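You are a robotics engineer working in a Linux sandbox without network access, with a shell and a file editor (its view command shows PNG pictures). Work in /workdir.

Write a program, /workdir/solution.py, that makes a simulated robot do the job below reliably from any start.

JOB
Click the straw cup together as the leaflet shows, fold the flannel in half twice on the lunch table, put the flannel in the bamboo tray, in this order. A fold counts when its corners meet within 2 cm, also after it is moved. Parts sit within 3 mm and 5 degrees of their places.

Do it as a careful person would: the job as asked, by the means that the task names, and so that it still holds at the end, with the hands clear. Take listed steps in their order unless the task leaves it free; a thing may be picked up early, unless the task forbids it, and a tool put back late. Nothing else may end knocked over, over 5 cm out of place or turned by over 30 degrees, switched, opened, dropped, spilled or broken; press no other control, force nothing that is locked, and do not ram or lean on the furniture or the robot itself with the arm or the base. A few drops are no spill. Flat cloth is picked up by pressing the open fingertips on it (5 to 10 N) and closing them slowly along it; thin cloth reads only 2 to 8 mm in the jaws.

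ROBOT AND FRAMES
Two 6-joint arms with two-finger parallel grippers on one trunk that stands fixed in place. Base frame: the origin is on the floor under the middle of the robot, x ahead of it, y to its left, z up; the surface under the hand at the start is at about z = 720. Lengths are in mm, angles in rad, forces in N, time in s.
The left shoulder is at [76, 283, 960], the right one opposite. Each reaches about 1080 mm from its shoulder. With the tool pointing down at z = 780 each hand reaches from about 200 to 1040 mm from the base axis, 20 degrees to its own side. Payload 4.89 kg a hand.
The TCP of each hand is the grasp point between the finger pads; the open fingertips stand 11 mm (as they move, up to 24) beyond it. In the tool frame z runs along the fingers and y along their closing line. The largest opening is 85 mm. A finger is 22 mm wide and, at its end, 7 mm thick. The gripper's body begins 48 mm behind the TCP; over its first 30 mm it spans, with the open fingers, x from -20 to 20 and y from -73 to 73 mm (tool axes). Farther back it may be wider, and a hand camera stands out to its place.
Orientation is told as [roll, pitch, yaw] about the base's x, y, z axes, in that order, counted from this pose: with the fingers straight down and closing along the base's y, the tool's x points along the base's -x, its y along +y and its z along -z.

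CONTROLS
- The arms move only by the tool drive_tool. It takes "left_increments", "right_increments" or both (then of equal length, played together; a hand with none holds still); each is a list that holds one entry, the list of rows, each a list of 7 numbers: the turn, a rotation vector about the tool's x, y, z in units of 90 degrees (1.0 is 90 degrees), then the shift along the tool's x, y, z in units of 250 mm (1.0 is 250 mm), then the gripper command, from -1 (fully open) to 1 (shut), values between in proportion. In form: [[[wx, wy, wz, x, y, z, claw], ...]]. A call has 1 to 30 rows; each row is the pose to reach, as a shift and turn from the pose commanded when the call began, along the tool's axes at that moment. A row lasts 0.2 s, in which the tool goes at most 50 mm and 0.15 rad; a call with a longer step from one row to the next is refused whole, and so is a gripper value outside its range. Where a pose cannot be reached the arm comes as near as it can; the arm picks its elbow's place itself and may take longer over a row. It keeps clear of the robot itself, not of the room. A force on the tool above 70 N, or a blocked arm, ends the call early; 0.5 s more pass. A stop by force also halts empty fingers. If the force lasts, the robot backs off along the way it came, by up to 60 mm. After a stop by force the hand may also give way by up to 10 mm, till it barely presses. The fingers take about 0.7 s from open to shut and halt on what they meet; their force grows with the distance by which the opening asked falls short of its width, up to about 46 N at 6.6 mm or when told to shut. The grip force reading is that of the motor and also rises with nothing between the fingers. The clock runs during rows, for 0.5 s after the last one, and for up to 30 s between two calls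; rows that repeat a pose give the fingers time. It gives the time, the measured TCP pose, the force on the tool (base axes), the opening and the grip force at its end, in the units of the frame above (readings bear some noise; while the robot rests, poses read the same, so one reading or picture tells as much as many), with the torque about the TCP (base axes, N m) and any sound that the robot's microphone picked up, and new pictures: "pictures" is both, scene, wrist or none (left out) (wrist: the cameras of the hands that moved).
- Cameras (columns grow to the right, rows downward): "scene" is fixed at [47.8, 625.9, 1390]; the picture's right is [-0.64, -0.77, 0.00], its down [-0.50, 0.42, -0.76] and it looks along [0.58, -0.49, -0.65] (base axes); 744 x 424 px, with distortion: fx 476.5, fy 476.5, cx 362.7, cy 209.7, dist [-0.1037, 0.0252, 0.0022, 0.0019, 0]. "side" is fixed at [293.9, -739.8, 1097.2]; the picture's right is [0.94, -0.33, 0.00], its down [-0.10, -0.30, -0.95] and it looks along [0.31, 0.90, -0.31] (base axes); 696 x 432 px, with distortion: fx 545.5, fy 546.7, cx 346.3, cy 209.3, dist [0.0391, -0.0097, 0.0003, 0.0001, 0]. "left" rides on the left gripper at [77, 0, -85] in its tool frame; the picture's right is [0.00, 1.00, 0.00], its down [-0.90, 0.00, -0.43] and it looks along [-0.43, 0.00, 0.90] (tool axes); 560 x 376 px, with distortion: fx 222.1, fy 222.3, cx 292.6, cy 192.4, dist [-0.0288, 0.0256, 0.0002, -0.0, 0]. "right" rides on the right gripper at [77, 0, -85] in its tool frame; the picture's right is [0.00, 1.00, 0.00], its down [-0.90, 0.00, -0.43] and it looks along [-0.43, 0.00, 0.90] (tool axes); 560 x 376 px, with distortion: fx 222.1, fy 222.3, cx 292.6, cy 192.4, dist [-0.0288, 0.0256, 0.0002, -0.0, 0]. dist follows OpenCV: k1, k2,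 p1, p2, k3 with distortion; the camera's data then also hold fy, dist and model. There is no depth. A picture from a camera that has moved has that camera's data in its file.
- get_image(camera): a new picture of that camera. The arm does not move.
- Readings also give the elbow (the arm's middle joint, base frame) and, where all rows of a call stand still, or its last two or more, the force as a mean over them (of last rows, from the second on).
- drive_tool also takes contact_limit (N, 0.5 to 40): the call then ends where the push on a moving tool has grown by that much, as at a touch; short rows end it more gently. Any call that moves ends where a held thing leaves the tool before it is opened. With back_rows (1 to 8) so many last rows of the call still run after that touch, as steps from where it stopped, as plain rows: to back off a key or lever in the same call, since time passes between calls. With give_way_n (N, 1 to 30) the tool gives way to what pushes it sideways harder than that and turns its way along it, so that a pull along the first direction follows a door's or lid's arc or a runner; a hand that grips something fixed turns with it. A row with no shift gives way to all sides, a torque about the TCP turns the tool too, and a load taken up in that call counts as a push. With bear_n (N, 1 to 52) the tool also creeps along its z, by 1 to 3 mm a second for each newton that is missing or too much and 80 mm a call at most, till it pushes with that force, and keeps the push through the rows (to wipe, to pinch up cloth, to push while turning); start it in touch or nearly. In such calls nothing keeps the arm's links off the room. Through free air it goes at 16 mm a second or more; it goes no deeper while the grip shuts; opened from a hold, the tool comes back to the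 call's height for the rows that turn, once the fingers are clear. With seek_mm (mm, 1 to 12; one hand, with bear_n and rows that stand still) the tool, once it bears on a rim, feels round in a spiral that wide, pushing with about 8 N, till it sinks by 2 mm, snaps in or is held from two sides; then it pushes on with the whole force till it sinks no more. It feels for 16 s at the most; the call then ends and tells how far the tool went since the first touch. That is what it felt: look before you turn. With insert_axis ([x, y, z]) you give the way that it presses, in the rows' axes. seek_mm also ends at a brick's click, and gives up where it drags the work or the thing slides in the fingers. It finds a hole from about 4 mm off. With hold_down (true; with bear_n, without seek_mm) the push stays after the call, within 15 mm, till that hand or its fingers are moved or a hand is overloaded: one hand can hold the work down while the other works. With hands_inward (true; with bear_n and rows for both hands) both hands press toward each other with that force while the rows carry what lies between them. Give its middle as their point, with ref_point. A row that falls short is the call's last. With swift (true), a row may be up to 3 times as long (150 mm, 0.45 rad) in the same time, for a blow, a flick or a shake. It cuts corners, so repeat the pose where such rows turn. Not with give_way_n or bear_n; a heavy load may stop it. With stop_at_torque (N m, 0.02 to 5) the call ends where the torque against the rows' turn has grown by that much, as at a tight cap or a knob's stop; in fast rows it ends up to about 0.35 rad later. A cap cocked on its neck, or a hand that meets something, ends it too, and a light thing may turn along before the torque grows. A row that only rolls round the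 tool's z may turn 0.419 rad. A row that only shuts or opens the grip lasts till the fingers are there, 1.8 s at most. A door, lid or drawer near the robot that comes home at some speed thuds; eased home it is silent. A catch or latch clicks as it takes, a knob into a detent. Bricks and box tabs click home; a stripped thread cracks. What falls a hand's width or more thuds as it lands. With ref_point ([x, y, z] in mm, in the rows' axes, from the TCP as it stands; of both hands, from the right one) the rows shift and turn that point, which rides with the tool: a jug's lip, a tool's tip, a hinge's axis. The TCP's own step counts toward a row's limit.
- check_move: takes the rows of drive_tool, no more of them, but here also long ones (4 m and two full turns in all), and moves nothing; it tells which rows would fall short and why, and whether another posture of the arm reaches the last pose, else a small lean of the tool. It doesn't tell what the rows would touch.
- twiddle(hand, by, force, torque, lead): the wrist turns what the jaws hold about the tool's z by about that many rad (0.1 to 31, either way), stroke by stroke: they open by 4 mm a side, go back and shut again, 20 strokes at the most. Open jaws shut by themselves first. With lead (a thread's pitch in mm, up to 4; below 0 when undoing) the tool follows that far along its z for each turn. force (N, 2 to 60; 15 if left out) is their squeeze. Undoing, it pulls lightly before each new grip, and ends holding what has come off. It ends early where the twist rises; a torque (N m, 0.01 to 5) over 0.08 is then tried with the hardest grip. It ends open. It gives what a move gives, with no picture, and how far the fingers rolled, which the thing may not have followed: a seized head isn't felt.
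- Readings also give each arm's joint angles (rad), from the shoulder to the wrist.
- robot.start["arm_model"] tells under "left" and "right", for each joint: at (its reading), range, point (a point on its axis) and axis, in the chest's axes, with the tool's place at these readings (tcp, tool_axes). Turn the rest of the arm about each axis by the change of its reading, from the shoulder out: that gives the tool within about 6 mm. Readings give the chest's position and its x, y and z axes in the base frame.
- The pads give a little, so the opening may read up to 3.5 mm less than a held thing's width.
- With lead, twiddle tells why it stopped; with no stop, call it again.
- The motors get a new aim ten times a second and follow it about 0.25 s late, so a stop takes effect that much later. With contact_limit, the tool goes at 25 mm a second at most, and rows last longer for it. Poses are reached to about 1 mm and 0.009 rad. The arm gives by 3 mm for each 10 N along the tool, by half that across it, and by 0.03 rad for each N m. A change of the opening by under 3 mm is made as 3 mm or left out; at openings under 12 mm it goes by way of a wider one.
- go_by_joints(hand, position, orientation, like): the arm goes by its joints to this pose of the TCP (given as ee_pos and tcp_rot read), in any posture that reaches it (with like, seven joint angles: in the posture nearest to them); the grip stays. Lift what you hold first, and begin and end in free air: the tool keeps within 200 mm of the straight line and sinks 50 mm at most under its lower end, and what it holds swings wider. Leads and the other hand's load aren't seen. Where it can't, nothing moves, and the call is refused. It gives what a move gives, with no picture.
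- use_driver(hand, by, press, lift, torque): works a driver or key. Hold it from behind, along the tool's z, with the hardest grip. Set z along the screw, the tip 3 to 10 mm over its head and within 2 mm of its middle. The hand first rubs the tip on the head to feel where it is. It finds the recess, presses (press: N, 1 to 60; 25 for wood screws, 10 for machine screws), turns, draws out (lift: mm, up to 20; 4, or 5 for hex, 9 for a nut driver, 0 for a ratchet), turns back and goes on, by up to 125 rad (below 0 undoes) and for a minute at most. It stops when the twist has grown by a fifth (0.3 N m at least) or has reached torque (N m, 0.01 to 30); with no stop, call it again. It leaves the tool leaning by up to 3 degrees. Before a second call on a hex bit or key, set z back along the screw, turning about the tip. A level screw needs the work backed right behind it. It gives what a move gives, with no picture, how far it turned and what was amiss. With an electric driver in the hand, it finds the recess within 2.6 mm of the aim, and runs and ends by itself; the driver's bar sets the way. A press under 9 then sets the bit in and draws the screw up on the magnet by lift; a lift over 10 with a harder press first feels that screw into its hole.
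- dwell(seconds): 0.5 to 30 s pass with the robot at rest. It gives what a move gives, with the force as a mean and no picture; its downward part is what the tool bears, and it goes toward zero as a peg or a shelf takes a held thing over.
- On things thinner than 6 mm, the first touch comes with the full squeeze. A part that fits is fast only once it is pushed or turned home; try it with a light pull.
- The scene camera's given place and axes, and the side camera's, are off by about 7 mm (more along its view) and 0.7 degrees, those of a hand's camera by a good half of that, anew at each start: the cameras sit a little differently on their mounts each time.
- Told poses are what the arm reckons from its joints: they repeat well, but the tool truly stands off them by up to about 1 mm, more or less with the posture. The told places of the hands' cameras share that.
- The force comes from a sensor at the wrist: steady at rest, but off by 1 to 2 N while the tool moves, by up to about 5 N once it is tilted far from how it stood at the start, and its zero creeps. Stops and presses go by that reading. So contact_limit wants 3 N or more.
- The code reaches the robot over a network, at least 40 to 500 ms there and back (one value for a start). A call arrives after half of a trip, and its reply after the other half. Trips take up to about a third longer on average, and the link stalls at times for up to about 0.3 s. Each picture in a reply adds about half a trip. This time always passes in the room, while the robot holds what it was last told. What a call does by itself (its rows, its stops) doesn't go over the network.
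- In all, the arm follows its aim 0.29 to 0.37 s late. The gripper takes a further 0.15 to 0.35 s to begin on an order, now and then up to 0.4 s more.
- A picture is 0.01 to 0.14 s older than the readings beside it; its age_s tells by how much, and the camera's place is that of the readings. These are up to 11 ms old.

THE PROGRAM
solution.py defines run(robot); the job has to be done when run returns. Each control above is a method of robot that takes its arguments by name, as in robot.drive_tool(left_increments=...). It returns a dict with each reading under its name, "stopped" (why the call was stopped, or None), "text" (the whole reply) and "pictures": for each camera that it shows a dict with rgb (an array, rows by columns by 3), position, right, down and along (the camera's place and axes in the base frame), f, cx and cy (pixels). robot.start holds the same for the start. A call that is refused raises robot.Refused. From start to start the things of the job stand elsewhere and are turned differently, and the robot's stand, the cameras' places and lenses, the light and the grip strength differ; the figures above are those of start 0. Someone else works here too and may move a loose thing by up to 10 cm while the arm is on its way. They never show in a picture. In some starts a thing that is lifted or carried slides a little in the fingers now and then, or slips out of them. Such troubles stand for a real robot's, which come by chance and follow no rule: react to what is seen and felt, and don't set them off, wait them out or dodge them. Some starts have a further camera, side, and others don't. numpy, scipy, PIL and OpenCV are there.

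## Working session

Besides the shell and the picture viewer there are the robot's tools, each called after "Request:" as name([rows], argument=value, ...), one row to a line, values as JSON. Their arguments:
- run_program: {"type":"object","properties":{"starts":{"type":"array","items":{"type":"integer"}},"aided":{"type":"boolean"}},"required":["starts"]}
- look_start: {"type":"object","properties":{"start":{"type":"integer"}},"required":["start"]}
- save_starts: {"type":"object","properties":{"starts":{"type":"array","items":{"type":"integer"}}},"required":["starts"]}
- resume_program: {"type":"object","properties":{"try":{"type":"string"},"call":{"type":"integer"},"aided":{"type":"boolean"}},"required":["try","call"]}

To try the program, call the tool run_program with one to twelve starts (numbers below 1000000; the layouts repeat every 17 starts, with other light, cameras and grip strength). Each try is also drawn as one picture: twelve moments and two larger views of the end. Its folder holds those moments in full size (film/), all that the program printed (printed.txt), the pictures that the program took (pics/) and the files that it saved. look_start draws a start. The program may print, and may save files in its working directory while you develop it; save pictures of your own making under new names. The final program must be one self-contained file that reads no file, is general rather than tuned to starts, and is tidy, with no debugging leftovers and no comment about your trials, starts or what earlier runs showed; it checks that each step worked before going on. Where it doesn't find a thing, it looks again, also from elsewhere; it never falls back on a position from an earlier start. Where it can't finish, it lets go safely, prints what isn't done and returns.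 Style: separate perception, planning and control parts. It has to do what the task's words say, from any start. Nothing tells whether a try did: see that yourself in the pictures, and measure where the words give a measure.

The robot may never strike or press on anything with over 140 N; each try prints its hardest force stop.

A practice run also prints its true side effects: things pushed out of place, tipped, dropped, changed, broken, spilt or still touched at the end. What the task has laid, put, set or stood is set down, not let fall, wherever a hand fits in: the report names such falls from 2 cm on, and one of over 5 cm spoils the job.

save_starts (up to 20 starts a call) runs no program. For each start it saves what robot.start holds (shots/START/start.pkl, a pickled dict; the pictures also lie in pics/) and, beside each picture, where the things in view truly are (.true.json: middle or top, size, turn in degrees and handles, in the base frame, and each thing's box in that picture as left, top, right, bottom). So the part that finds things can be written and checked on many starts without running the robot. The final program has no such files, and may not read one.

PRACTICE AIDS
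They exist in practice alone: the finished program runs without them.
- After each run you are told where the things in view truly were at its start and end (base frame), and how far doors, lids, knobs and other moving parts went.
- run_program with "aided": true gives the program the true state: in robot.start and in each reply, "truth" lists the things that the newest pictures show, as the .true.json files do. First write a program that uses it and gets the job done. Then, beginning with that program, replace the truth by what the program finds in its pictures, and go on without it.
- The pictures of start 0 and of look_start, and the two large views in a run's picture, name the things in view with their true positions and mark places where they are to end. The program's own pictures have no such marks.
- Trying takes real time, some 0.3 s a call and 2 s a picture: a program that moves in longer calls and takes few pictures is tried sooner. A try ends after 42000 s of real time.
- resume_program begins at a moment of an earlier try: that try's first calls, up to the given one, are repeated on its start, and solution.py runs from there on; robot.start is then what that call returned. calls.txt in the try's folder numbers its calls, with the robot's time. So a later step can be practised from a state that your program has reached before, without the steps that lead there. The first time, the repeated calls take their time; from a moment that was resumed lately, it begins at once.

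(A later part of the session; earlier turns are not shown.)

```bash
cd /workdir; cat src/a_head.py src/i_flannel.py
```

```text
"""Assemble the straw cup, fold the flannel twice and put it in the bamboo tray.

Lengths are in mm and angles in degrees. x and y are those of the robot's base;
z is the height above the table top.
"""
import re
from collections import namedtuple
from contextlib import suppress
from dataclasses import dataclass, replace
from functools import partial
from itertools import combinations, product

import cv2
import numpy as np
from scipy.ndimage import map_coordinates
from scipy.optimize import least_squares
from scipy.spatial.transform import Rotation

# ---------------------------------------------------------------------------
# What is known of the robot and the things
# ---------------------------------------------------------------------------

TABLE_HEIGHT = 720.0
WIDE_OPEN = 85.0
CAMERA_PLACE = np.array([77.0, 0.0, -85.0])     # in the tool frame
SHOULDER_LEVEL, WRIST_LENGTH, WRIST_REACH = 240.0, 242.0, 897.0
GIVE = .3                                       # mm for each N along the tool
TRAVEL_LEVEL = 215.0

BOARD_SIDES, BOARD_THICKNESS = (165.0, 230.0), 8.0
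HANDLE_MIDDLE, HANDLE_TOP = 55.0, 72.0
STAND_TOP = 45.0
CLICK_FORCE, SEATING_FORCE, SIDEWAYS_FORCE = 52.0, 22.0, 14.0

TRAY_SIDE, TRAY_RIM = 204.0, 18.0
CLOTH_SIDE = 292.0
FOUR_LAYERS = 9.8                               # the least that they read in the jaws
CORNER_FLAP, FIRST_FLAP, SECOND_FLAP, SCOOP_DEPTH = 52.0, 34.0, 45.0, 81.0  # cloth taken between the fingers
# Where a fold sets its corner down, toward the robot and to the left of the corner below. The right one of the
# first fold stays short, because the second fold takes that layer round the inner, shorter way.
FIRST_FOLD_AIM = {1: (3.0, 11.0), -1: (6.0, 19.0)}
SECOND_FOLD_AIM = (2.0, 7.0)
# A fold's arch in eight steps: the heights above its end, and how far each hand of the first one bows inward.
FIRST_ARCH = (37, 55, 65, 60, 42, 24, 15, 12)
SECOND_ARCH = (39, 55, 66, 69, 64, 51, 33, 12)
BOW = {1: (2, 4, 7, 9, 10, 7, 3, 0), -1: (7, 18, 31, 43, 45, 34, 13, 0)}
SECOND_HOLD = 50.0                              # how far from the near hem the second fold takes hold
RELEASE_LIFT = 22.0                             # of the packet's corner, so that the finger drags no layer along
PINNING_LEAN, CARRYING_LEAN = -12.0, -10.0
FINGER_ROOM = 42.0                              # that a pinch needs between a corner and the tray
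ASTRAY = 23.0                                   # how far off the middle of the free strip the flat cloth may lie
CARRYING_HEIGHT = 120.0                         # at which the hanging packet clears the tray's rim

X, Y, Z = np.eye(3)


@dataclass(frozen=True)
class Kind:
    """A round part of the cup."""
    name: str
    section: tuple      # closed outline (radius, height), outer wall first
    creases: tuple      # corners of the section that show as edges from above
    colours: tuple      # ranges: least and most hue, least and most saturation
    seat: float         # height of its foot in the finished cup
    entry: float        # height of its foot where it starts to engage
    grip_at: float      # height of the fingertips above its foot
    grip_width: float
    opening: float      # jaws before the grip
    hidden: float = 0   # height below which something else usually covers it
    clicks: bool = False
    contrast: tuple = None      # for a pale part: the mix of red, green and blue in which it stands out
    coloured: float = 0         # height below which its upright wall takes on the table's colour

    @property
    def height(self):
        return max(h for _, h in self.section)

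    @property
    def radius(self):
        return max(r for r, _ in self.section)


HOLDER = Kind('holder', ((0, 0), (34, 0), (34, 46), (30.5, 46), (30.5, 8), (0, 8)), (2, 3),
              ((150, 186, .2, 1),), seat=0, entry=0, grip_at=44, grip_width=6, opening=44, hidden=14)
LINER = Kind('liner', ((0, 0), (30, 0), (30, 90), (27.5, 90), (27.5, 3), (0, 3)), (2, 3),
             ((0, 360, 0, .27),), seat=8, entry=46, grip_at=66, grip_width=60, opening=82, hidden=56,
             contrast=(0, 0, 1), coloured=89)
BAND = Kind('band', ((30.5, 0), (33.5, 0), (33.5, 14), (30.5, 14)), (),
            ((250, 320, .16, 1),), seat=46, entry=98, grip_at=3, grip_width=67, opening=85)
LID = Kind('lid', ((4.5, 0), (33, 0), (33, 14), (11, 14), (11, 28), (4.5, 28)), (5,),
           ((45, 66, .45, 1), (41, 66, .6, 1), (38, 66, .78, 1)),
           seat=89, entry=98, grip_at=15.5, grip_width=22, opening=48, clicks=True)
STRAW = Kind('straw', ((0, 0), (4, 0), (4, 100), (8, 100), (8, 114), (4, 114), (4, 124), (0, 124)), (),
             ((186, 225, .2, 1),), seat=17, entry=117, grip_at=101, grip_width=16, opening=38, hidden=42,
             contrast=(-1, 0, 1), coloured=100)
MOUTHPIECE = Kind('mouthpiece', ((0, 0), (7.4, 0), (7.4, 16), (4.5, 30), (0, 30)), (),
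                  ((322, 368, .2, 1),), seat=131, entry=141, grip_at=2.5, grip_width=15, opening=38, clicks=True)
COVER = Kind('cover', ((0, 0), (14.5, 0), (14.5, 65), (12, 68), (0, 68)), (),
             ((68, 125, .25, 1),), seat=101, entry=117, grip_at=40, grip_width=29, opening=52, clicks=True)
PARTS = (LINER, BAND, LID, STRAW, MOUTHPIECE, COVER)    # in the leaflet's order


class Trouble(Exception):
    """A step cannot be finished."""


# ---------------------------------------------------------------------------
# Geometry
# ---------------------------------------------------------------------------

def unit(v):
    v = np.asarray(v, float)
    return v / np.maximum(np.linalg.norm(v, axis=-1, keepdims=True), 1e-9)


def distance(a, b):
    """Distance as seen from above."""
    return float(np.hypot(a[0] - b[0], a[1] - b[1]))


def at(point, z):
    return np.array([point[0], point[1], z], float)


def heading(v):
    return float(np.degrees(np.arctan2(v[1], v[0])))


def towards(angle):
    return np.array([np.cos(np.radians(angle)), np.sin(np.radians(angle)), 0.0])


def wrap(angle, period=360):
    return (angle + period / 2) % period - period / 2


def turn(axis, angle):
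    return Rotation.from_rotvec(unit(axis) * np.radians(angle)).as_matrix()


def angle_between(a, b):
    return float(np.degrees(np.arccos(np.clip(unit(a) @ unit(b), -1, 1))))


def frame_on(axis):
    """Axes (as columns) whose third is the given one."""
    first = unit(np.cross(Y if abs(axis[1]) < .9 else X, axis))
    return np.column_stack([first, np.cross(axis, first), axis])


def pointing_down(yaw):
    """Tool axes with the fingers down; the camera is on the side of -towards(yaw)."""
    return turn(Z, yaw) @ np.diag([-1.0, 1.0, -1.0])


def leaned(axes, side, angle):
    """The tool axes with the wrist leaned toward a side."""
    return turn(np.cross(Z, side), angle) @ axes


def finger_reach(gap):
    """How far the fingertips stand beyond the TCP at this opening."""
    return 24 - 57.15 * (1 - np.sqrt(1 - (gap / 114.3 - .103) ** 2))


def hand_boxes(gap):
    """Boxes (low corner, high corner) in the tool frame that cover camera, body, knuckles and fingers."""
    half, tip = gap / 2, finger_reach(gap)
    boxes = [((35, -28, -125), (105, 28, -72)),
             ((-40, -64, -170), (40, 64, -78)),
             ((-20, -half - 31, -78), (20, half + 31, -48))]
    for low, high, width, start, end in ((0, 9, 11, tip - 22, tip), (0, 15, 12, tip - 40, tip - 22),
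                                         (0, 31, 20, -48, tip - 40)):
        boxes += [((-width, half + low, start), (width, half + high, end)),
                  ((-width, -half - high, start), (width, -half - low, end))]
    return np.array(boxes, float)


def box_corners(boxes):
    return boxes[:, :1] + np.array(list(product((0, 1), repeat=3))) * (boxes[:, 1:] - boxes[:, :1])


@dataclass(frozen=True)
class Body:
    """A part at a place: the middle of its foot and the direction of its axis."""
    kind: Kind
    foot: np.ndarray
    axis: np.ndarray

    def point(self, height):
        return self.foot + self.axis * height

    @property
    def middle(self):
        return self.point(self.kind.height / 2)

    @property
    def tilt(self):
        return angle_between(self.axis, Z)

    @property
    def lying(self):
        return self.tilt > 40

    @property
    def lowest_seen(self):
        """Its height from which on nothing is likely to cover it."""
        return 0 if self.lying else self.kind.hidden

    def surface(self, spacing=5.0, lowest=0.0):
        """Points spread over its walls."""
        rings, section = [], np.array(self.kind.section, float)
        for a, b in zip(section, np.roll(section, -1, 0)):
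            count = int(np.ceil(np.linalg.norm(b - a) / spacing))
            for r, h in a + np.outer((np.arange(count) + .5) / count, b - a):
                if h >= lowest:
                    t = np.linspace(0, 2 * np.pi, max(6, int(2 * np.pi * r / spacing)), endpoint=False)
                    rings.append(np.column_stack([r * np.cos(t), r * np.sin(t), np.full(len(t), h)]))
        return self.foot + np.vstack(rings) @ frame_on(self.axis).T

    def coloured_surface(self, spacing, lowest):
        return self.surface(spacing, lowest if self.lying else max(lowest, self.kind.coloured))

    def carried(self, origin, axes):
        """The body, given in a frame, in the coordinates that the frame is given in."""
        return Body(self.kind, origin + axes @ self.foot, axes @ self.axis)

    def seen_from(self, origin, axes):
        return Body(self.kind, (self.foot - origin) @ axes, self.axis @ axes)


# ---------------------------------------------------------------------------
# The job: the flannel
# ---------------------------------------------------------------------------

class FlannelJob:
    """Both hands spread the flannel and fold it once; the left one folds it again and takes it to the tray."""

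    def __init__(self, rig, scene):
        self.rig, self.scene, self.left, self.right = rig, scene, rig.left, rig.right
        self.sides = {rig.left: 1, rig.right: -1}
        self.patch = None           # the flannel as last seen
        self.laid = False           # once it has been, its near hem is the one that hung free
        self.facing = 135.0         # heading from its middle to where its four corners meet once it is folded

    def spot(self, ahead, aside=0.0, z=0.0):
        """A place counted from the table's edge and the middle of the free strip."""
        return np.array([self.scene.edge + ahead, self.scene.cloth_line + aside, z])

    def park(self, arm):
        side = self.sides[arm]
        place = self.spot(200, 308, 250) if arm is self.left else self.spot(170, -452, 260)
        if side * (arm.aim.place[1] - place[1]) < -30 or arm.aim.place[2] < TRAVEL_LEVEL:
            arm.go(*arm.over_to(Way(place, pointing_down(0), WIDE_OPEN)))

    def look_down(self, arm, place, height):
        self.park(self.right if arm is self.left else self.left)
        return arm.look(*arm.over_to(camera_on(place, height, arm.base), 150))

    def observe(self, arm, near, level=3.0, height=420.0):
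        """Find the whole flannel, from above; level is how high its outline lies."""
        for shift in (0, 0, 0, 200 * Y, -400 * Y):
            patch = find_flannel(self.look_down(arm, near + shift, height), self.scene.edge, level)
            if patch and patch.whole:
                self.patch = patch
                return patch
            near, height = patch.centre if patch else near + shift, min(height + 35, 470)
        raise Trouble('the flannel is not to be seen as a whole')

    def feel_heights(self, arm, pinch):
        """Touch down with one fingertip after the other; gives the heights of the inner and the outer one."""
        def touch(inner, outer):
            start = replace(pinch, lean=30).pose(inner, outer, pinch.opening)
            arm.go(start._replace(opening=pinch.opening), step=10)
            if not arm.touch(start.place - 35 * Z, 3.5, step=3):
                raise Trouble('the fingers met nothing where the flannel should be')
            return np.array([inner, outer]) + arm.tcp[2] - start.place[2]

        inner, _ = touch(pinch.thickness + 14, 22)
        _, outer = touch(inner + 14, min(inner - pinch.thickness, 5) + 6)
        return inner, outer

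    def find_footing(self, arm, pinch, steps):
        """Feel the heights; where the outer finger lands on the board or on the cloth, step off it."""
        inner, outer = self.feel_heights(arm, pinch)
        for _ in range(steps):
            if outer > 2.5:
                arm.shift(15 * Z)
                if self.scene.inset(pinch.spot + (pinch.opening + 7) * pinch.outward)[0] > -15:
                    pinch.opening -= 6
                else:
                    pinch.spot = pinch.spot + 7 * pinch.outward
                inner, outer = self.feel_heights(arm, pinch)
        if outer > (2.5 if steps else BOARD_THICKNESS + 3):
            raise Trouble('the outer finger does not get down to the table')
        return inner, outer

    def pinch(self, pinches, force=10.0, steps=2):
        """Set the open fingers on the cloth and close them along it; gives the height of the cloth's top."""
        drive = self.rig.drive
        drive({arm: arm.over_to(p.pose(p.thickness + 30, 38, p.opening)._replace(opening=p.opening), 130)
               for arm, p in pinches.items()})
        heights = {arm: self.find_footing(arm, p, steps) for arm, p in pinches.items()}
        drive({arm: pinches[arm].closing(inner - GIVE * force - .7, outer - GIVE * force)
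               for arm, (inner, outer) in heights.items()}, hold=1, lenient=True)
        drive({arm: [Way(arm.aim.place + 15 * Z)] for arm in pinches}, step=10)
        self.check_hold(*pinches)
        return max(inner for inner, _ in heights.values())

    @staticmethod
    def check_hold(*arms):
        if min(arm.gap for arm in arms) < .6:
            raise Trouble('the flannel is not between the fingers')

    def slide(self, arm, start, goal, spin=0.0):
        """Push the cloth over the table under the open fingertips."""
        arm.go(*arm.over_to(Way(at(start, 75), pointing_down(70), WIDE_OPEN)))
        if not arm.touch(at(start, 8), 4):
            raise Trouble('the fingers met nothing where the flannel should be')
        z = arm.tcp[2] - 1.5
        arm.go(Way(at(start, z)), Way(at(goal, z), pointing_down(70 + spin)), Way(at(goal, z + 4)), step=20)
        arm.shift(50 * Z)

    def corners_to_lift(self):
        """Two neighbouring corners, the right one first, after bringing them within reach of both hands."""
        tray = self.find_tray() if self.laid else None
        self.observe(self.left, self.patch.centre if self.patch else self.spot(250, 128))
        goal = self.spot(180, -27)
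        for remaining in (3, 2, 1, 0):
            pairs = self.patch.corner_pairs(-X if self.laid else X)
            if not pairs:
                raise Trouble('the flannel shows no two corners')
            right, left = sorted(pairs[0], key=lambda tip: tip.place[1])
            askew = heading(left.place - right.place) - 90
            crowding = max(0, FINGER_ROOM - beyond_rim(left.place, tray)) if tray else 0
            if not remaining or abs(askew) < 50 and distance(self.patch.centre, goal) < 90 and not crowding:
                return right, left
            if abs(askew) < 50 and crowding:
                self.slide(self.left, self.patch.centre, self.patch.centre - (crowding + 12) * Y)
            else:
                self.slide(self.left, self.patch.centre, goal, np.clip(-askew, -45, 45))
            self.observe(self.left, goal + 25 * X, height=380)

    def lay_out(self):
        """Lift the flannel by two corners, let it hang out and draw it flat onto the table."""
        drive = self.rig.drive
        tips = self.corners_to_lift()
        self.park(self.left)
        for arm in (self.right, self.left):
            self.pinch({arm: corner_pinch(tips, self.patch.centre, self.sides[arm], arm.base)}, 9, steps=0)
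        drive({arm: [Way(at(arm.aim.place, 160), pointing_down(arm.yaw)),
                     Way(self.spot(155, side * 95, 350), pointing_down(-70 * side))]
               for arm, side in self.sides.items()}, step=35)
        drive({arm: [Way(self.spot(155, side * 165, 350))] for arm, side in self.sides.items()},
              step=3, contact_limit=3)
        self.check_hold(*self.sides)
        drive({arm: laying_ways(self.scene, arm.tcp[1] - 3 * side, side) for arm, side in self.sides.items()}, step=28)
        drive({arm: smoothing_ways(arm.aim, side) for arm, side in self.sides.items()}, step=20)
        self.laid = True

    def lies_neatly(self, folds):
        """Look whether the flannel lies as it should after so many folds."""
        ahead, aside, level, height = ((225, -12, 3, 420), (95, 110, 5, 330), (105, 105, 12, 300))[folds]
        return self.observe(self.right, self.spot(ahead, aside), level, height).is_neat(folds)

    def keep_to_the_strip(self):
        """Draw a flat flannel that has come to lie near the board or the tray back to the middle."""
        astray = self.scene.cloth_line - self.patch.centre[1]
        if abs(astray) > ASTRAY:
            start = self.patch.centre + np.sign(astray) * .4 * CLOTH_SIDE * Y
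            self.slide(self.right, start, start + astray * Y)
            if not self.lies_neatly(0):
                raise Trouble('the flannel does not lie flat')

    def turn_over(self, folds):
        """Carry out the hands' parts in a fold."""
        self.pinch({arm: fold.pinch for arm, fold in folds.items()}, 11)
        self.rig.drive({arm: fold.over() for arm, fold in folds.items()}, step=20)
        self.check_hold(*folds)
        self.rig.drive({arm: fold.out() for arm, fold in folds.items()}, step=20)

    def fold_once(self):
        """Carry the far hem over onto the near one."""
        self.keep_to_the_strip()
        self.turn_over({arm: first_fold(self.patch.corners(), side) for arm, side in self.sides.items()})

    def fold_again(self):
        """Carry the strip's right end over onto its left end."""
        self.park(self.right)
        self.turn_over({self.left: second_fold(self.patch)})

    def fold(self):
        """Lay out, fold and fold again; a look after each step tells whether to go on, repeat it or begin anew."""
        steps, done = (self.lay_out, self.fold_once, self.fold_again), 0
        for _ in range(9):
            with suppress(Trouble):
                persist(self.rig, steps[done], 1)
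            done = next((count for count in (done + 1, done) if count and self.lies_neatly(count - 1)), 0)
            if done == len(steps):
                return
        raise Trouble('it does not come to lie neatly')

    def find_tray(self):
        near = self.spot(235, 338, TRAY_RIM)
        for shift, height in ((0, 400), (-60 * X, 440), (80 * Y + 60 * X, 440)):
            view = self.look_down(self.left, near + shift, height)
            tray = find_rectangle([view], (TRAY_SIDE,) * 2, near, 180)
            if tray:
                return tray
        raise Trouble('the tray is nowhere to be seen')

    def scoop_up(self):
        """Get all four layers of the packet's open corner between the fingers; gives the scoop and its level."""
        arm = self.left
        for remaining in (2, 1, 0):
            self.park(self.right)
            scoop = corner_scoop(self.patch, self.facing)
            level = self.pinch({arm: scoop}) - 1.5
            arm.go(scoop.leaning(at(scoop.spot, level + 25), CARRYING_LEAN, 16), step=10, hold=1)
            if arm.gap > FOUR_LAYERS or not remaining:
                return scoop, level
            arm.go(*scoop.letting_go(at(scoop.spot, level + 4)), step=20)
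            self.observe(self.right, self.patch.centre, 12, 300)

    def carry_to_tray(self):
        """Draw the packet by its open corner, so that the layers cannot shift there, into the tray; gives the tray."""
        arm = self.left
        tray = self.find_tray()
        scoop, level = self.scoop_up()
        drag, out, facing = drag_to_tray(scoop, level, self.patch.centre, tray)
        arm.go(*drag, step=22)
        self.check_hold(arm)
        arm.go(*out, step=20)
        self.facing, tray = facing, self.find_tray()
        if beyond_rim(self.observe(arm, tray.centre, 12, 300).centre, tray) > -20:
            raise Trouble('the flannel does not come to lie in the tray')
        return tray

    def put_in_tray(self):
        tray = persist(self.rig, self.carry_to_tray, 3, lambda: self.observe(self.left, self.patch.centre, 12, 300))
        if beyond_rim(self.patch.border, tray) > 15:
            raise Trouble('the flannel hangs over the rim')
        if not self.patch.is_neat(2):
            raise Trouble('the flannel has come apart on the way')
```

```bash
cd /workdir; cat src/f_clothplan.py src/d_table.py src/j_run.py
```

```text
# ---------------------------------------------------------------------------
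# Planning: the flannel
# ---------------------------------------------------------------------------

def fingertips_at(place, axes, gap, side=None):
    """The pose that puts the middle of the fingertips, or the pad of the finger on one side, at a place."""
    if side is not None:
        place = place - axes[:, 1] * np.sign(axes[:, 1] @ side) * gap / 2
    return Way(place - axes[:, 2] * finger_reach(gap), axes)


@dataclass
class Pinch:
    """Open fingers for the cloth: the inner one pins it at a spot, the outer one turns its edge up."""
    spot: np.ndarray
    outward: np.ndarray
    yaw: float
    opening: float
    thickness: float    # by how much the inner finger is likely to stand higher
    lean: float = 30.0  # the most that the wrist leans

    def turned(self, angle):
        return replace(self, outward=turn(Z, angle) @ self.outward, yaw=self.yaw + angle)

    def leaning(self, place, lean, gap):
        """The hand with the inner fingertip at a place and the wrist leaned outward."""
        return fingertips_at(place, leaned(pointing_down(self.yaw), self.outward, lean), gap, -self.outward)

    def pose(self, inner, outer, gap):
        """The hand with its fingertips at these heights, as far as a moderate lean allows."""
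        lean = np.degrees(np.arcsin(np.clip((inner - outer) / (gap + 7), -1, 1))).clip(-self.lean, self.lean)
        return self.leaning(at(self.spot, inner), lean, gap)

    def closing(self, inner, outer):
        """Rows that shut the fingers with their tips kept at these heights.

        They go slowly, so that the inner one stays on its spot however much they lag behind the arm.
        """
        steps = int(self.opening / 3.2)
        asked = np.repeat(np.linspace(self.opening, 0, steps + 1), 2)
        actual = self.opening * (1 - (np.arange(len(asked)) - 1.5) / (2 * steps))
        return [self.pose(inner, outer, gap)._replace(opening=order)
                for order, gap in zip(asked, actual.clip(min(self.thickness, 11), self.opening))]

    def opening_up(self, place, lean, gap, opening):
        """Rows that open the fingers with the inner one kept at a place."""
        asked = list(np.linspace(gap + 4, opening, 5)) + [opening] * 2
        return [self.leaning(place + .05 * i * Z, lean, actual)._replace(opening=order)
                for i, (order, actual) in enumerate(zip(asked, [gap] + asked))]

    def letting_go(self, place):
        """The ways that leave the cloth at a place."""
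        return (self.opening_up(place, CARRYING_LEAN, 12, 70)
                + [self.leaning(place + 50 * Z, CARRYING_LEAN, 70)])


def corner_pinch(tips, centre, side, base):
    """Along the diagonal of the right (side -1) or left (1) one of two corners.

    Of the two ways to hold the hand, it takes the one that leaves the corner untwisted when the cloth is laid.
    """
    tip = tips[side > 0]
    inward = unit(tip.inward + unit(centre - tip.place))
    hem_is_far = np.cross(tips[1].place - tips[0].place, centre - tips[0].place)[2] > 0
    yaw = heading(inward) + 90 * side * (1 if hem_is_far else -1)
    if abs(wrap(yaw - heading(tip.place - base))) > 155:
        yaw += 180
    return Pinch(tip.place + CORNER_FLAP * inward, -inward, yaw, CORNER_FLAP + 22, thickness=5)


def laying_ways(scene, y, side):
    """One hand's way to lower the hanging cloth past the table's edge and draw it flat onto the top.

    side is 1 for the left hand and -1 for the right one.
    """
    course = ((-20, 330, 90, 0), (-20, 210, 90, 0), (75, 180, 80, 0), (190, 100, 65, 0),
              (268, 65, 50, 0), (320, 58, 45, 0), (308, 34, 45, 8))
    return [Way(np.array([scene.edge + ahead, y - side * slack, z]), pointing_down(-side * yaw))
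            for ahead, z, yaw, slack in course]


def smoothing_ways(held, side):
    """From the end of the laying: the fingers open, and the inner one strokes the corner out flat."""
    outward = towards(45 * side)
    return ([Way(held.place + (8 + i) * outward, None, 24) for i in range(3)]
            + [Way(held.place + away * outward + up * Z) for away, up in ((20, -2.5), (55, -2.5), (60, 90))])


class Fold:
    """One hand's part in a fold that brings a place on the cloth's edge to a goal.

    The fingers take a flap there, at a slant to the fold's direction. At the goal the rear finger pins the
    cloth while the front one lets the flap drop; then the rear one brushes over it.
    """

    def __init__(self, start, goal, flap, slant, thickness, wanted_yaw, arch):
        outward, self.onward = towards(heading(start - goal) + slant), towards(heading(goal - start) - slant)
        self.pinch = Pinch(start - flap * outward, outward, nearest_yaw(outward, wanted_yaw), flap + 12, thickness, 7)
        self.end = at(goal - flap * self.onward, 3 + 1.5 * thickness)
        self.flap, self.spin, self.arch = flap, -2 * slant, arch

    def over(self):
        """The arch to just above the goal."""
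        pinch, ways = self.pinch, []
        for t, offset in zip(np.linspace(0, 1, 9)[1:], self.arch):
            place = at(pinch.spot + (self.end - pinch.spot) * (1 - np.cos(np.pi * t)) / 2, self.end[2]) + offset
            lean = (1 - t) * pinch.lean - t * PINNING_LEAN
            ways.append(pinch.turned(self.spin * t).leaning(place, lean, pinch.thickness))
        return ways

    def out(self):
        """Pin, open slowly, brush and rise."""
        gap, wide = self.pinch.thickness, self.flap + 12
        hand, pin = replace(self.pinch.turned(self.spin), outward=self.onward), self.end - gap * self.onward
        asked = np.r_[0, 0, 0, np.arange(gap + 3.5, wide, 3.5), wide, wide]
        lift = np.r_[6, 2, np.zeros(len(asked) - 2)]
        rows = [hand.leaning(pin + z * Z, PINNING_LEAN, max(actual, gap))._replace(opening=order)
                for order, actual, z in zip(asked, np.r_[0, asked], lift)]
        return rows + [hand.leaning(pin + away * self.flap * self.onward + up * Z, PINNING_LEAN, wide)
                       for away, up in ((0, 11 + 1.2 * gap), (.9, 13 + 1.2 * gap), (.9, 90))]


def aimed(corners, place, aim):
    """A place shifted by an aim: toward the robot and to the left, along the cloth's sides."""
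    leftward = unit(corners[0] - corners[1])
    return place + aim[0] * np.cross(Z, leftward) + aim[1] * leftward


def first_fold(corners, side):
    """For the left (side 1) or the right (-1) hand: the far hem goes onto the near one."""
    near, far = (corners[0], corners[3]) if side > 0 else (corners[1], corners[2])
    arch = np.outer(FIRST_ARCH, Z) - side * np.outer(BOW[side], Y)
    return Fold(far, aimed(corners, near, FIRST_FOLD_AIM[side]), FIRST_FLAP, side * 45, 4, -70 * side, arch)


def second_fold(strip):
    """The strip's right end goes onto its left end."""
    corners = [strip.outermost(towards(strip.heading + side * 135), 6) for side in (1, -1)]
    left, right = (aimed(corners, corner, (-SECOND_HOLD, 0)) for corner in corners)
    return Fold(right, aimed(corners, left, SECOND_FOLD_AIM), SECOND_FLAP, 0, 8, 0, np.outer(SECOND_ARCH, Z))


def corner_scoop(patch, facing):
    """The scoop along the packet's diagonal at the corner where the flannel's four corners meet."""
    outward = towards(facing + wrap(patch.heading + 45 - facing, 90))
    spot = patch.outermost(outward, 16) - SCOOP_DEPTH * outward
    return Pinch(spot, outward, nearest_yaw(outward, 0), WIDE_OPEN, thickness=18)


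def beyond_rim(points, tray):
    """How far the outermost of these points lies outside the tray."""
    return np.abs((points - tray.centre) @ turn(Z, tray.heading))[..., :2].max() - TRAY_SIDE / 2


def drag_to_tray(scoop, z, packet_centre, tray):
    """The way that draws the packet, corner first, into the tray; the way out; the corner's heading then."""
    start, facing = at(scoop.spot, 0), heading(scoop.outward)
    course = heading(tray.centre - packet_centre)
    arrival = course + wrap(tray.heading + 45 - course, 90)
    end = at(tray.centre, 0) + turn(Z, arrival - facing) @ (start - packet_centre)
    lead = distance(start, end) / 2.5
    knots = np.array([start, start + lead * towards((course + facing) / 2), end - lead * towards(arrival), end])
    drag = []
    for t in np.linspace(0, 1, 13)[1:]:
        place = np.array([(1 - t) ** 3, 3 * (1 - t) ** 2 * t, 3 * (1 - t) * t ** 2, t ** 3]) @ knots
        lift = min(CARRYING_HEIGHT, 25 + 1.5 * distance(place, start), RELEASE_LIFT + distance(place, end))
        turned = scoop.turned(wrap(arrival - facing) * min(1, 1.25 * t))
        drag.append(turned.leaning(at(place, z + lift), CARRYING_LEAN, 16))
    return drag, turned.letting_go(at(end, z + RELEASE_LIFT)), arrival


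# ---------------------------------------------------------------------------
# Perception: table, board, tray and flannel
# ---------------------------------------------------------------------------

Rectangle = namedtuple('Rectangle', 'centre heading corners')
Tip = namedtuple('Tip', 'place inward fault')


def seen_from_above(view, image, centre, size, step, angle=0):
    """The image laid out on the level of centre (rows along angle), where it is valid, and the places."""
    rows, columns = (np.arange(-s / 2, s / 2 + step / 2, step) for s in size)
    places = centre + rows[:, None, None] * towards(angle) + columns[None, :, None] * towards(angle + 90)
    pixels = view.project(places).astype(np.float32)
    laid_out = cv2.remap(image.astype(np.float32), pixels, None, cv2.INTER_LINEAR)
    valid = cv2.remap(view.clear.astype(np.float32), pixels, None, cv2.INTER_LINEAR) > .99
    return laid_out, valid, places


def find_table_edge(view):
    """x of the table's near edge, where the dark floor meets the light top; or None."""
    light, valid, places = seen_from_above(view, view.value, at((400, view.eye[1]), 0), (500, 700), 1)
    rows = np.flatnonzero(valid.mean(1) > .5)
    if len(rows) < 120:
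        return None
    profile = np.array([np.percentile(light[r][valid[r]], 65) for r in rows])
    rise = np.convolve(profile, np.r_[np.ones(50), np.full(6, 9), np.full(6, -9), -np.ones(50)] / 104, 'valid')
    return float(places[rows[np.argmax(rise) + 56], 0, 0]) if rise.max() > .15 else None


def find_rectangle(views, sides, near, spread):
    """The rectangle with these sides whose edges show best within spread of a place; or None."""
    step, best, best_score = 2.5, None, .42
    half = np.round(np.array(sides) / 2 / step).astype(int)
    size = [2 * spread + 1.2 * max(sides)] * 2
    for angle in np.arange(0, 90 if sides[0] == sides[1] else 180, 2.5):
        strength, seen = np.zeros(2, object), 0
        for view in views:
            tone, valid, places = seen_from_above(view, np.log(view.rgb.mean(2) + .05), near, size, step, angle)
            valid = cv2.erode(valid.astype(np.float32), np.ones((5, 5)))
            slopes = [np.abs(cv2.Sobel(tone, cv2.CV_32F, k, 1 - k)) / 8 for k in (0, 1)]
            for k in (0, 1):
                strength[k] = strength[k] + np.clip((slopes[k] - slopes[1 - k]) / .05, 0, 1) * valid
            seen = seen + valid
        scores = []
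        for k in (0, 1):
            box = (int(1.7 * half[1 - k]) | 1, 3)[::1 - 2 * k]
            line = cv2.blur(strength[k], box) / np.maximum(cv2.blur(seen, box), .35)
            scores += [np.roll(line, s * half[k], k) for s in (1, -1)]
        score = np.sqrt(np.clip(scores, 0, 1)).mean(0) ** 2 * (np.linalg.norm(places - near, axis=-1) < spread)
        if score.max() > best_score:
            centre = places.reshape(-1, 3)[np.argmax(score)]
            corners = [centre + a * sides[0] / 2 * towards(angle) + b * sides[1] / 2 * towards(angle + 90)
                       for a, b in ((1, 1), (-1, 1), (-1, -1), (1, -1))]
            best, best_score = Rectangle(centre, float(angle), np.array(corners)), score.max()
    return best


class Patch:
    """The flannel's outline as seen from above."""

    def __init__(self, border, whole):
        self.border, self.whole = border, whole
        flat = border[:, :2].astype(np.float32)
        moments = cv2.moments(flat)
        self.area = moments['m00']
        self.centre = np.array([moments['m10'] / self.area, moments['m01'] / self.area, 0])
        _, self.extents, angle = cv2.minAreaRect(flat)
        self.heading = wrap(angle, 90)

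    def corners(self):
        """Near left, near right, far right and far left corner, from lines through its four sides."""
        tips = [self.border[np.argmax(self.border @ towards(self.heading + a))] for a in (135, -135, -45, 45)]
        lines = []
        for a, b in zip(tips, np.roll(tips, -1, 0)):
            length, way = distance(a, b), unit(b - a)
            along, off = (self.border - a) @ way, (self.border - a) @ np.cross(Z, way)
            on_side = (along > .08 * length) & (along < .92 * length) & (np.abs(off) < 35)
            if on_side.sum() < 10:
                return np.array(tips)
            dx, dy, x, y = cv2.fitLine(self.border[on_side, :2].astype(np.float32), cv2.DIST_L1, 0, .01, .01).ravel()
            lines.append((dy, -dx, dx * y - dy * x))
        crossings = np.cross(np.roll(lines, 1, 0), lines)
        return crossings / (crossings[:, 2:] + 1e-12) * [1, 1, 0]

    def outermost(self, outward, depth):
        """The tip of the outline in a direction; sideways it is the middle of all within a depth of that."""
        reach = self.border @ outward
        middle = self.border[reach > reach.max() - depth].mean(0)
        return middle + (reach.max() - middle @ outward) * outward

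    def sides(self):
        """Lengths of the near, right, far and left side."""
        corners = self.corners()
        return np.linalg.norm(np.roll(corners, -1, 0) - corners, axis=1)

    def raggedness(self):
        """How far the outline strays from its four straight sides."""
        corners = self.corners()
        polygon = corners[:, :2].astype(np.float32)
        strays = [abs(cv2.pointPolygonTest(polygon, (float(x), float(y)), True)) for x, y, _ in self.border[::4]]
        return max(max(strays), max(np.linalg.norm(self.border - c, axis=1).min() for c in corners))

    def is_neat(self, folds):
        """Tells whether it is the outline of the whole cloth, folded in half so many times."""
        share, sides = self.area / CLOTH_SIDE ** 2, self.sides()
        if folds == 0:
            return share > .92 and np.abs(sides - CLOTH_SIDE).max() < 25 and self.raggedness() < 22
        if folds == 1:
            return share < .6 and np.abs(sides - CLOTH_SIDE * np.array([1, .48, 1, .48])).max() < 36
        return .2 < share < .34 and max(self.extents) < .66 * CLOTH_SIDE

    def tips(self, arm_length=40):
        """Pointed places of the outline; a true corner has little fault: straight arms, nearly square."""
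        count = len(self.border)
        k = int(arm_length * count / np.linalg.norm(np.diff(self.border, axis=0), axis=1).sum())
        before, after = (unit(np.roll(self.border, shift, 0) - self.border) for shift in (k, -k))
        inward = unit(before + after)
        opening = np.degrees(np.arccos((before * after).sum(1).clip(-1, 1)))
        polygon, found = self.border[:, :2].astype(np.float32), []
        for i in np.argsort(opening)[:(opening < 135).sum()]:
            probe = self.border[i] + 8 * inward[i]
            if (cv2.pointPolygonTest(polygon, (float(probe[0]), float(probe[1])), False) > 0
                    and all(distance(self.border[i], t.place) > 45 for t in found)):
                bend = sum(np.std((self.border[(i + sign * np.arange(k)) % count] - self.border[i])
                                  @ np.cross(Z, way[i])) for sign, way in ((-1, before), (1, after)))
                found.append(Tip(self.border[i], inward[i], 8 * bend + max(0, abs(opening[i] - 82) - 15)))
        return found

    def hem_length(self, a, b):
        """The shorter way round the outline's hull between two places."""
        hull = cv2.convexHull(self.border[:, :2].astype(np.float32))[:, 0]
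        walked = np.r_[0, np.cumsum(np.linalg.norm(np.roll(hull, -1, 0) - hull, axis=1))]
        start, end = (walked[np.argmin(np.linalg.norm(hull - p[:2], axis=1))] for p in (a, b))
        return abs(wrap(end - start, walked[-1]))

    def corner_pairs(self, side):
        """Pairs of tips, those first that may be the two ends of one hem and lie toward a side."""
        def doubt(pair):
            surplus = self.hem_length(pair[0].place, pair[1].place) - CLOTH_SIDE
            return max(2 * surplus, -.25 * surplus) + sum(t.fault - .1 * t.place @ side for t in pair)

        return sorted((pair for pair in combinations(self.tips(), 2)
                       if distance(pair[0].place, pair[1].place) > 90), key=doubt)


def find_flannel(view, table_edge, level=3.0):
    """The largest patch in the flannel's colour on the table; or None."""
    smooth = cv2.GaussianBlur(view.rgb, (0, 0), .7)
    yellow = (1 - smooth[..., 2] / np.maximum(smooth[..., 1], .02)) * ((view.hue > 15) & (view.hue < 68))
    laid_out, valid, places = seen_from_above(view, yellow * (view.value > .25),
                                              at((table_edge + 225, view.eye[1]), level), (490, 1100), 1)
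    core = cv2.erode(((laid_out > .44) & valid).astype(np.uint8), np.ones((15, 15))) > 0
    if core.sum() < 2500:
        return None
    threshold = (np.median(laid_out[core]) + np.median(laid_out[valid & (laid_out < .4) & (laid_out > .05)])) / 2
    mask = cv2.morphologyEx(((laid_out > threshold) & valid).astype(np.uint8), cv2.MORPH_OPEN,
                            cv2.getStructuringElement(cv2.MORPH_ELLIPSE, (7, 7)))
    borders = cv2.findContours(mask, cv2.RETR_EXTERNAL, cv2.CHAIN_APPROX_NONE)[0]
    columns, rows = max(borders, key=cv2.contourArea)[:, 0].T
    at_limit = cv2.erode(valid.astype(np.uint8), np.ones((7, 7)))[rows, columns] == 0
    return Patch(places[rows, columns] * [1, 1, 0], whole=at_limit.sum() < 10)


# ---------------------------------------------------------------------------
# The whole job
# ---------------------------------------------------------------------------

def run(robot):
    rig, scene = Rig(robot), Scene()
    lookout = Lookout(rig, scene)
    cup, flannel = CupJob(rig, scene, lookout), FlannelJob(rig, scene)
    steps = (('find the things', lookout.survey, 2, True),
             ('clear the holder out of the way', cup.clear_the_strip, 1, True),
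             ('click the cup together', cup.assemble, 1, False),
             ('fold the flannel twice', flannel.fold, 1, True),
             ('put the flannel in the tray', flannel.put_in_tray, 1, True))
    rig.left.go(*rig.left.over_to(Way(np.array([560.0, 330, 335]), pointing_down(0), WIDE_OPEN)), lenient=True)
    for index, (name, step, tries, needed_later) in enumerate(steps):
        try:
            persist(rig, step, tries)
        except Trouble as trouble:
            print(f'Not done: {name} ({trouble}).')
            if needed_later:
                for later in steps[index + 1:]:
                    print(f'Not done: {later[0]}.')
                return
```

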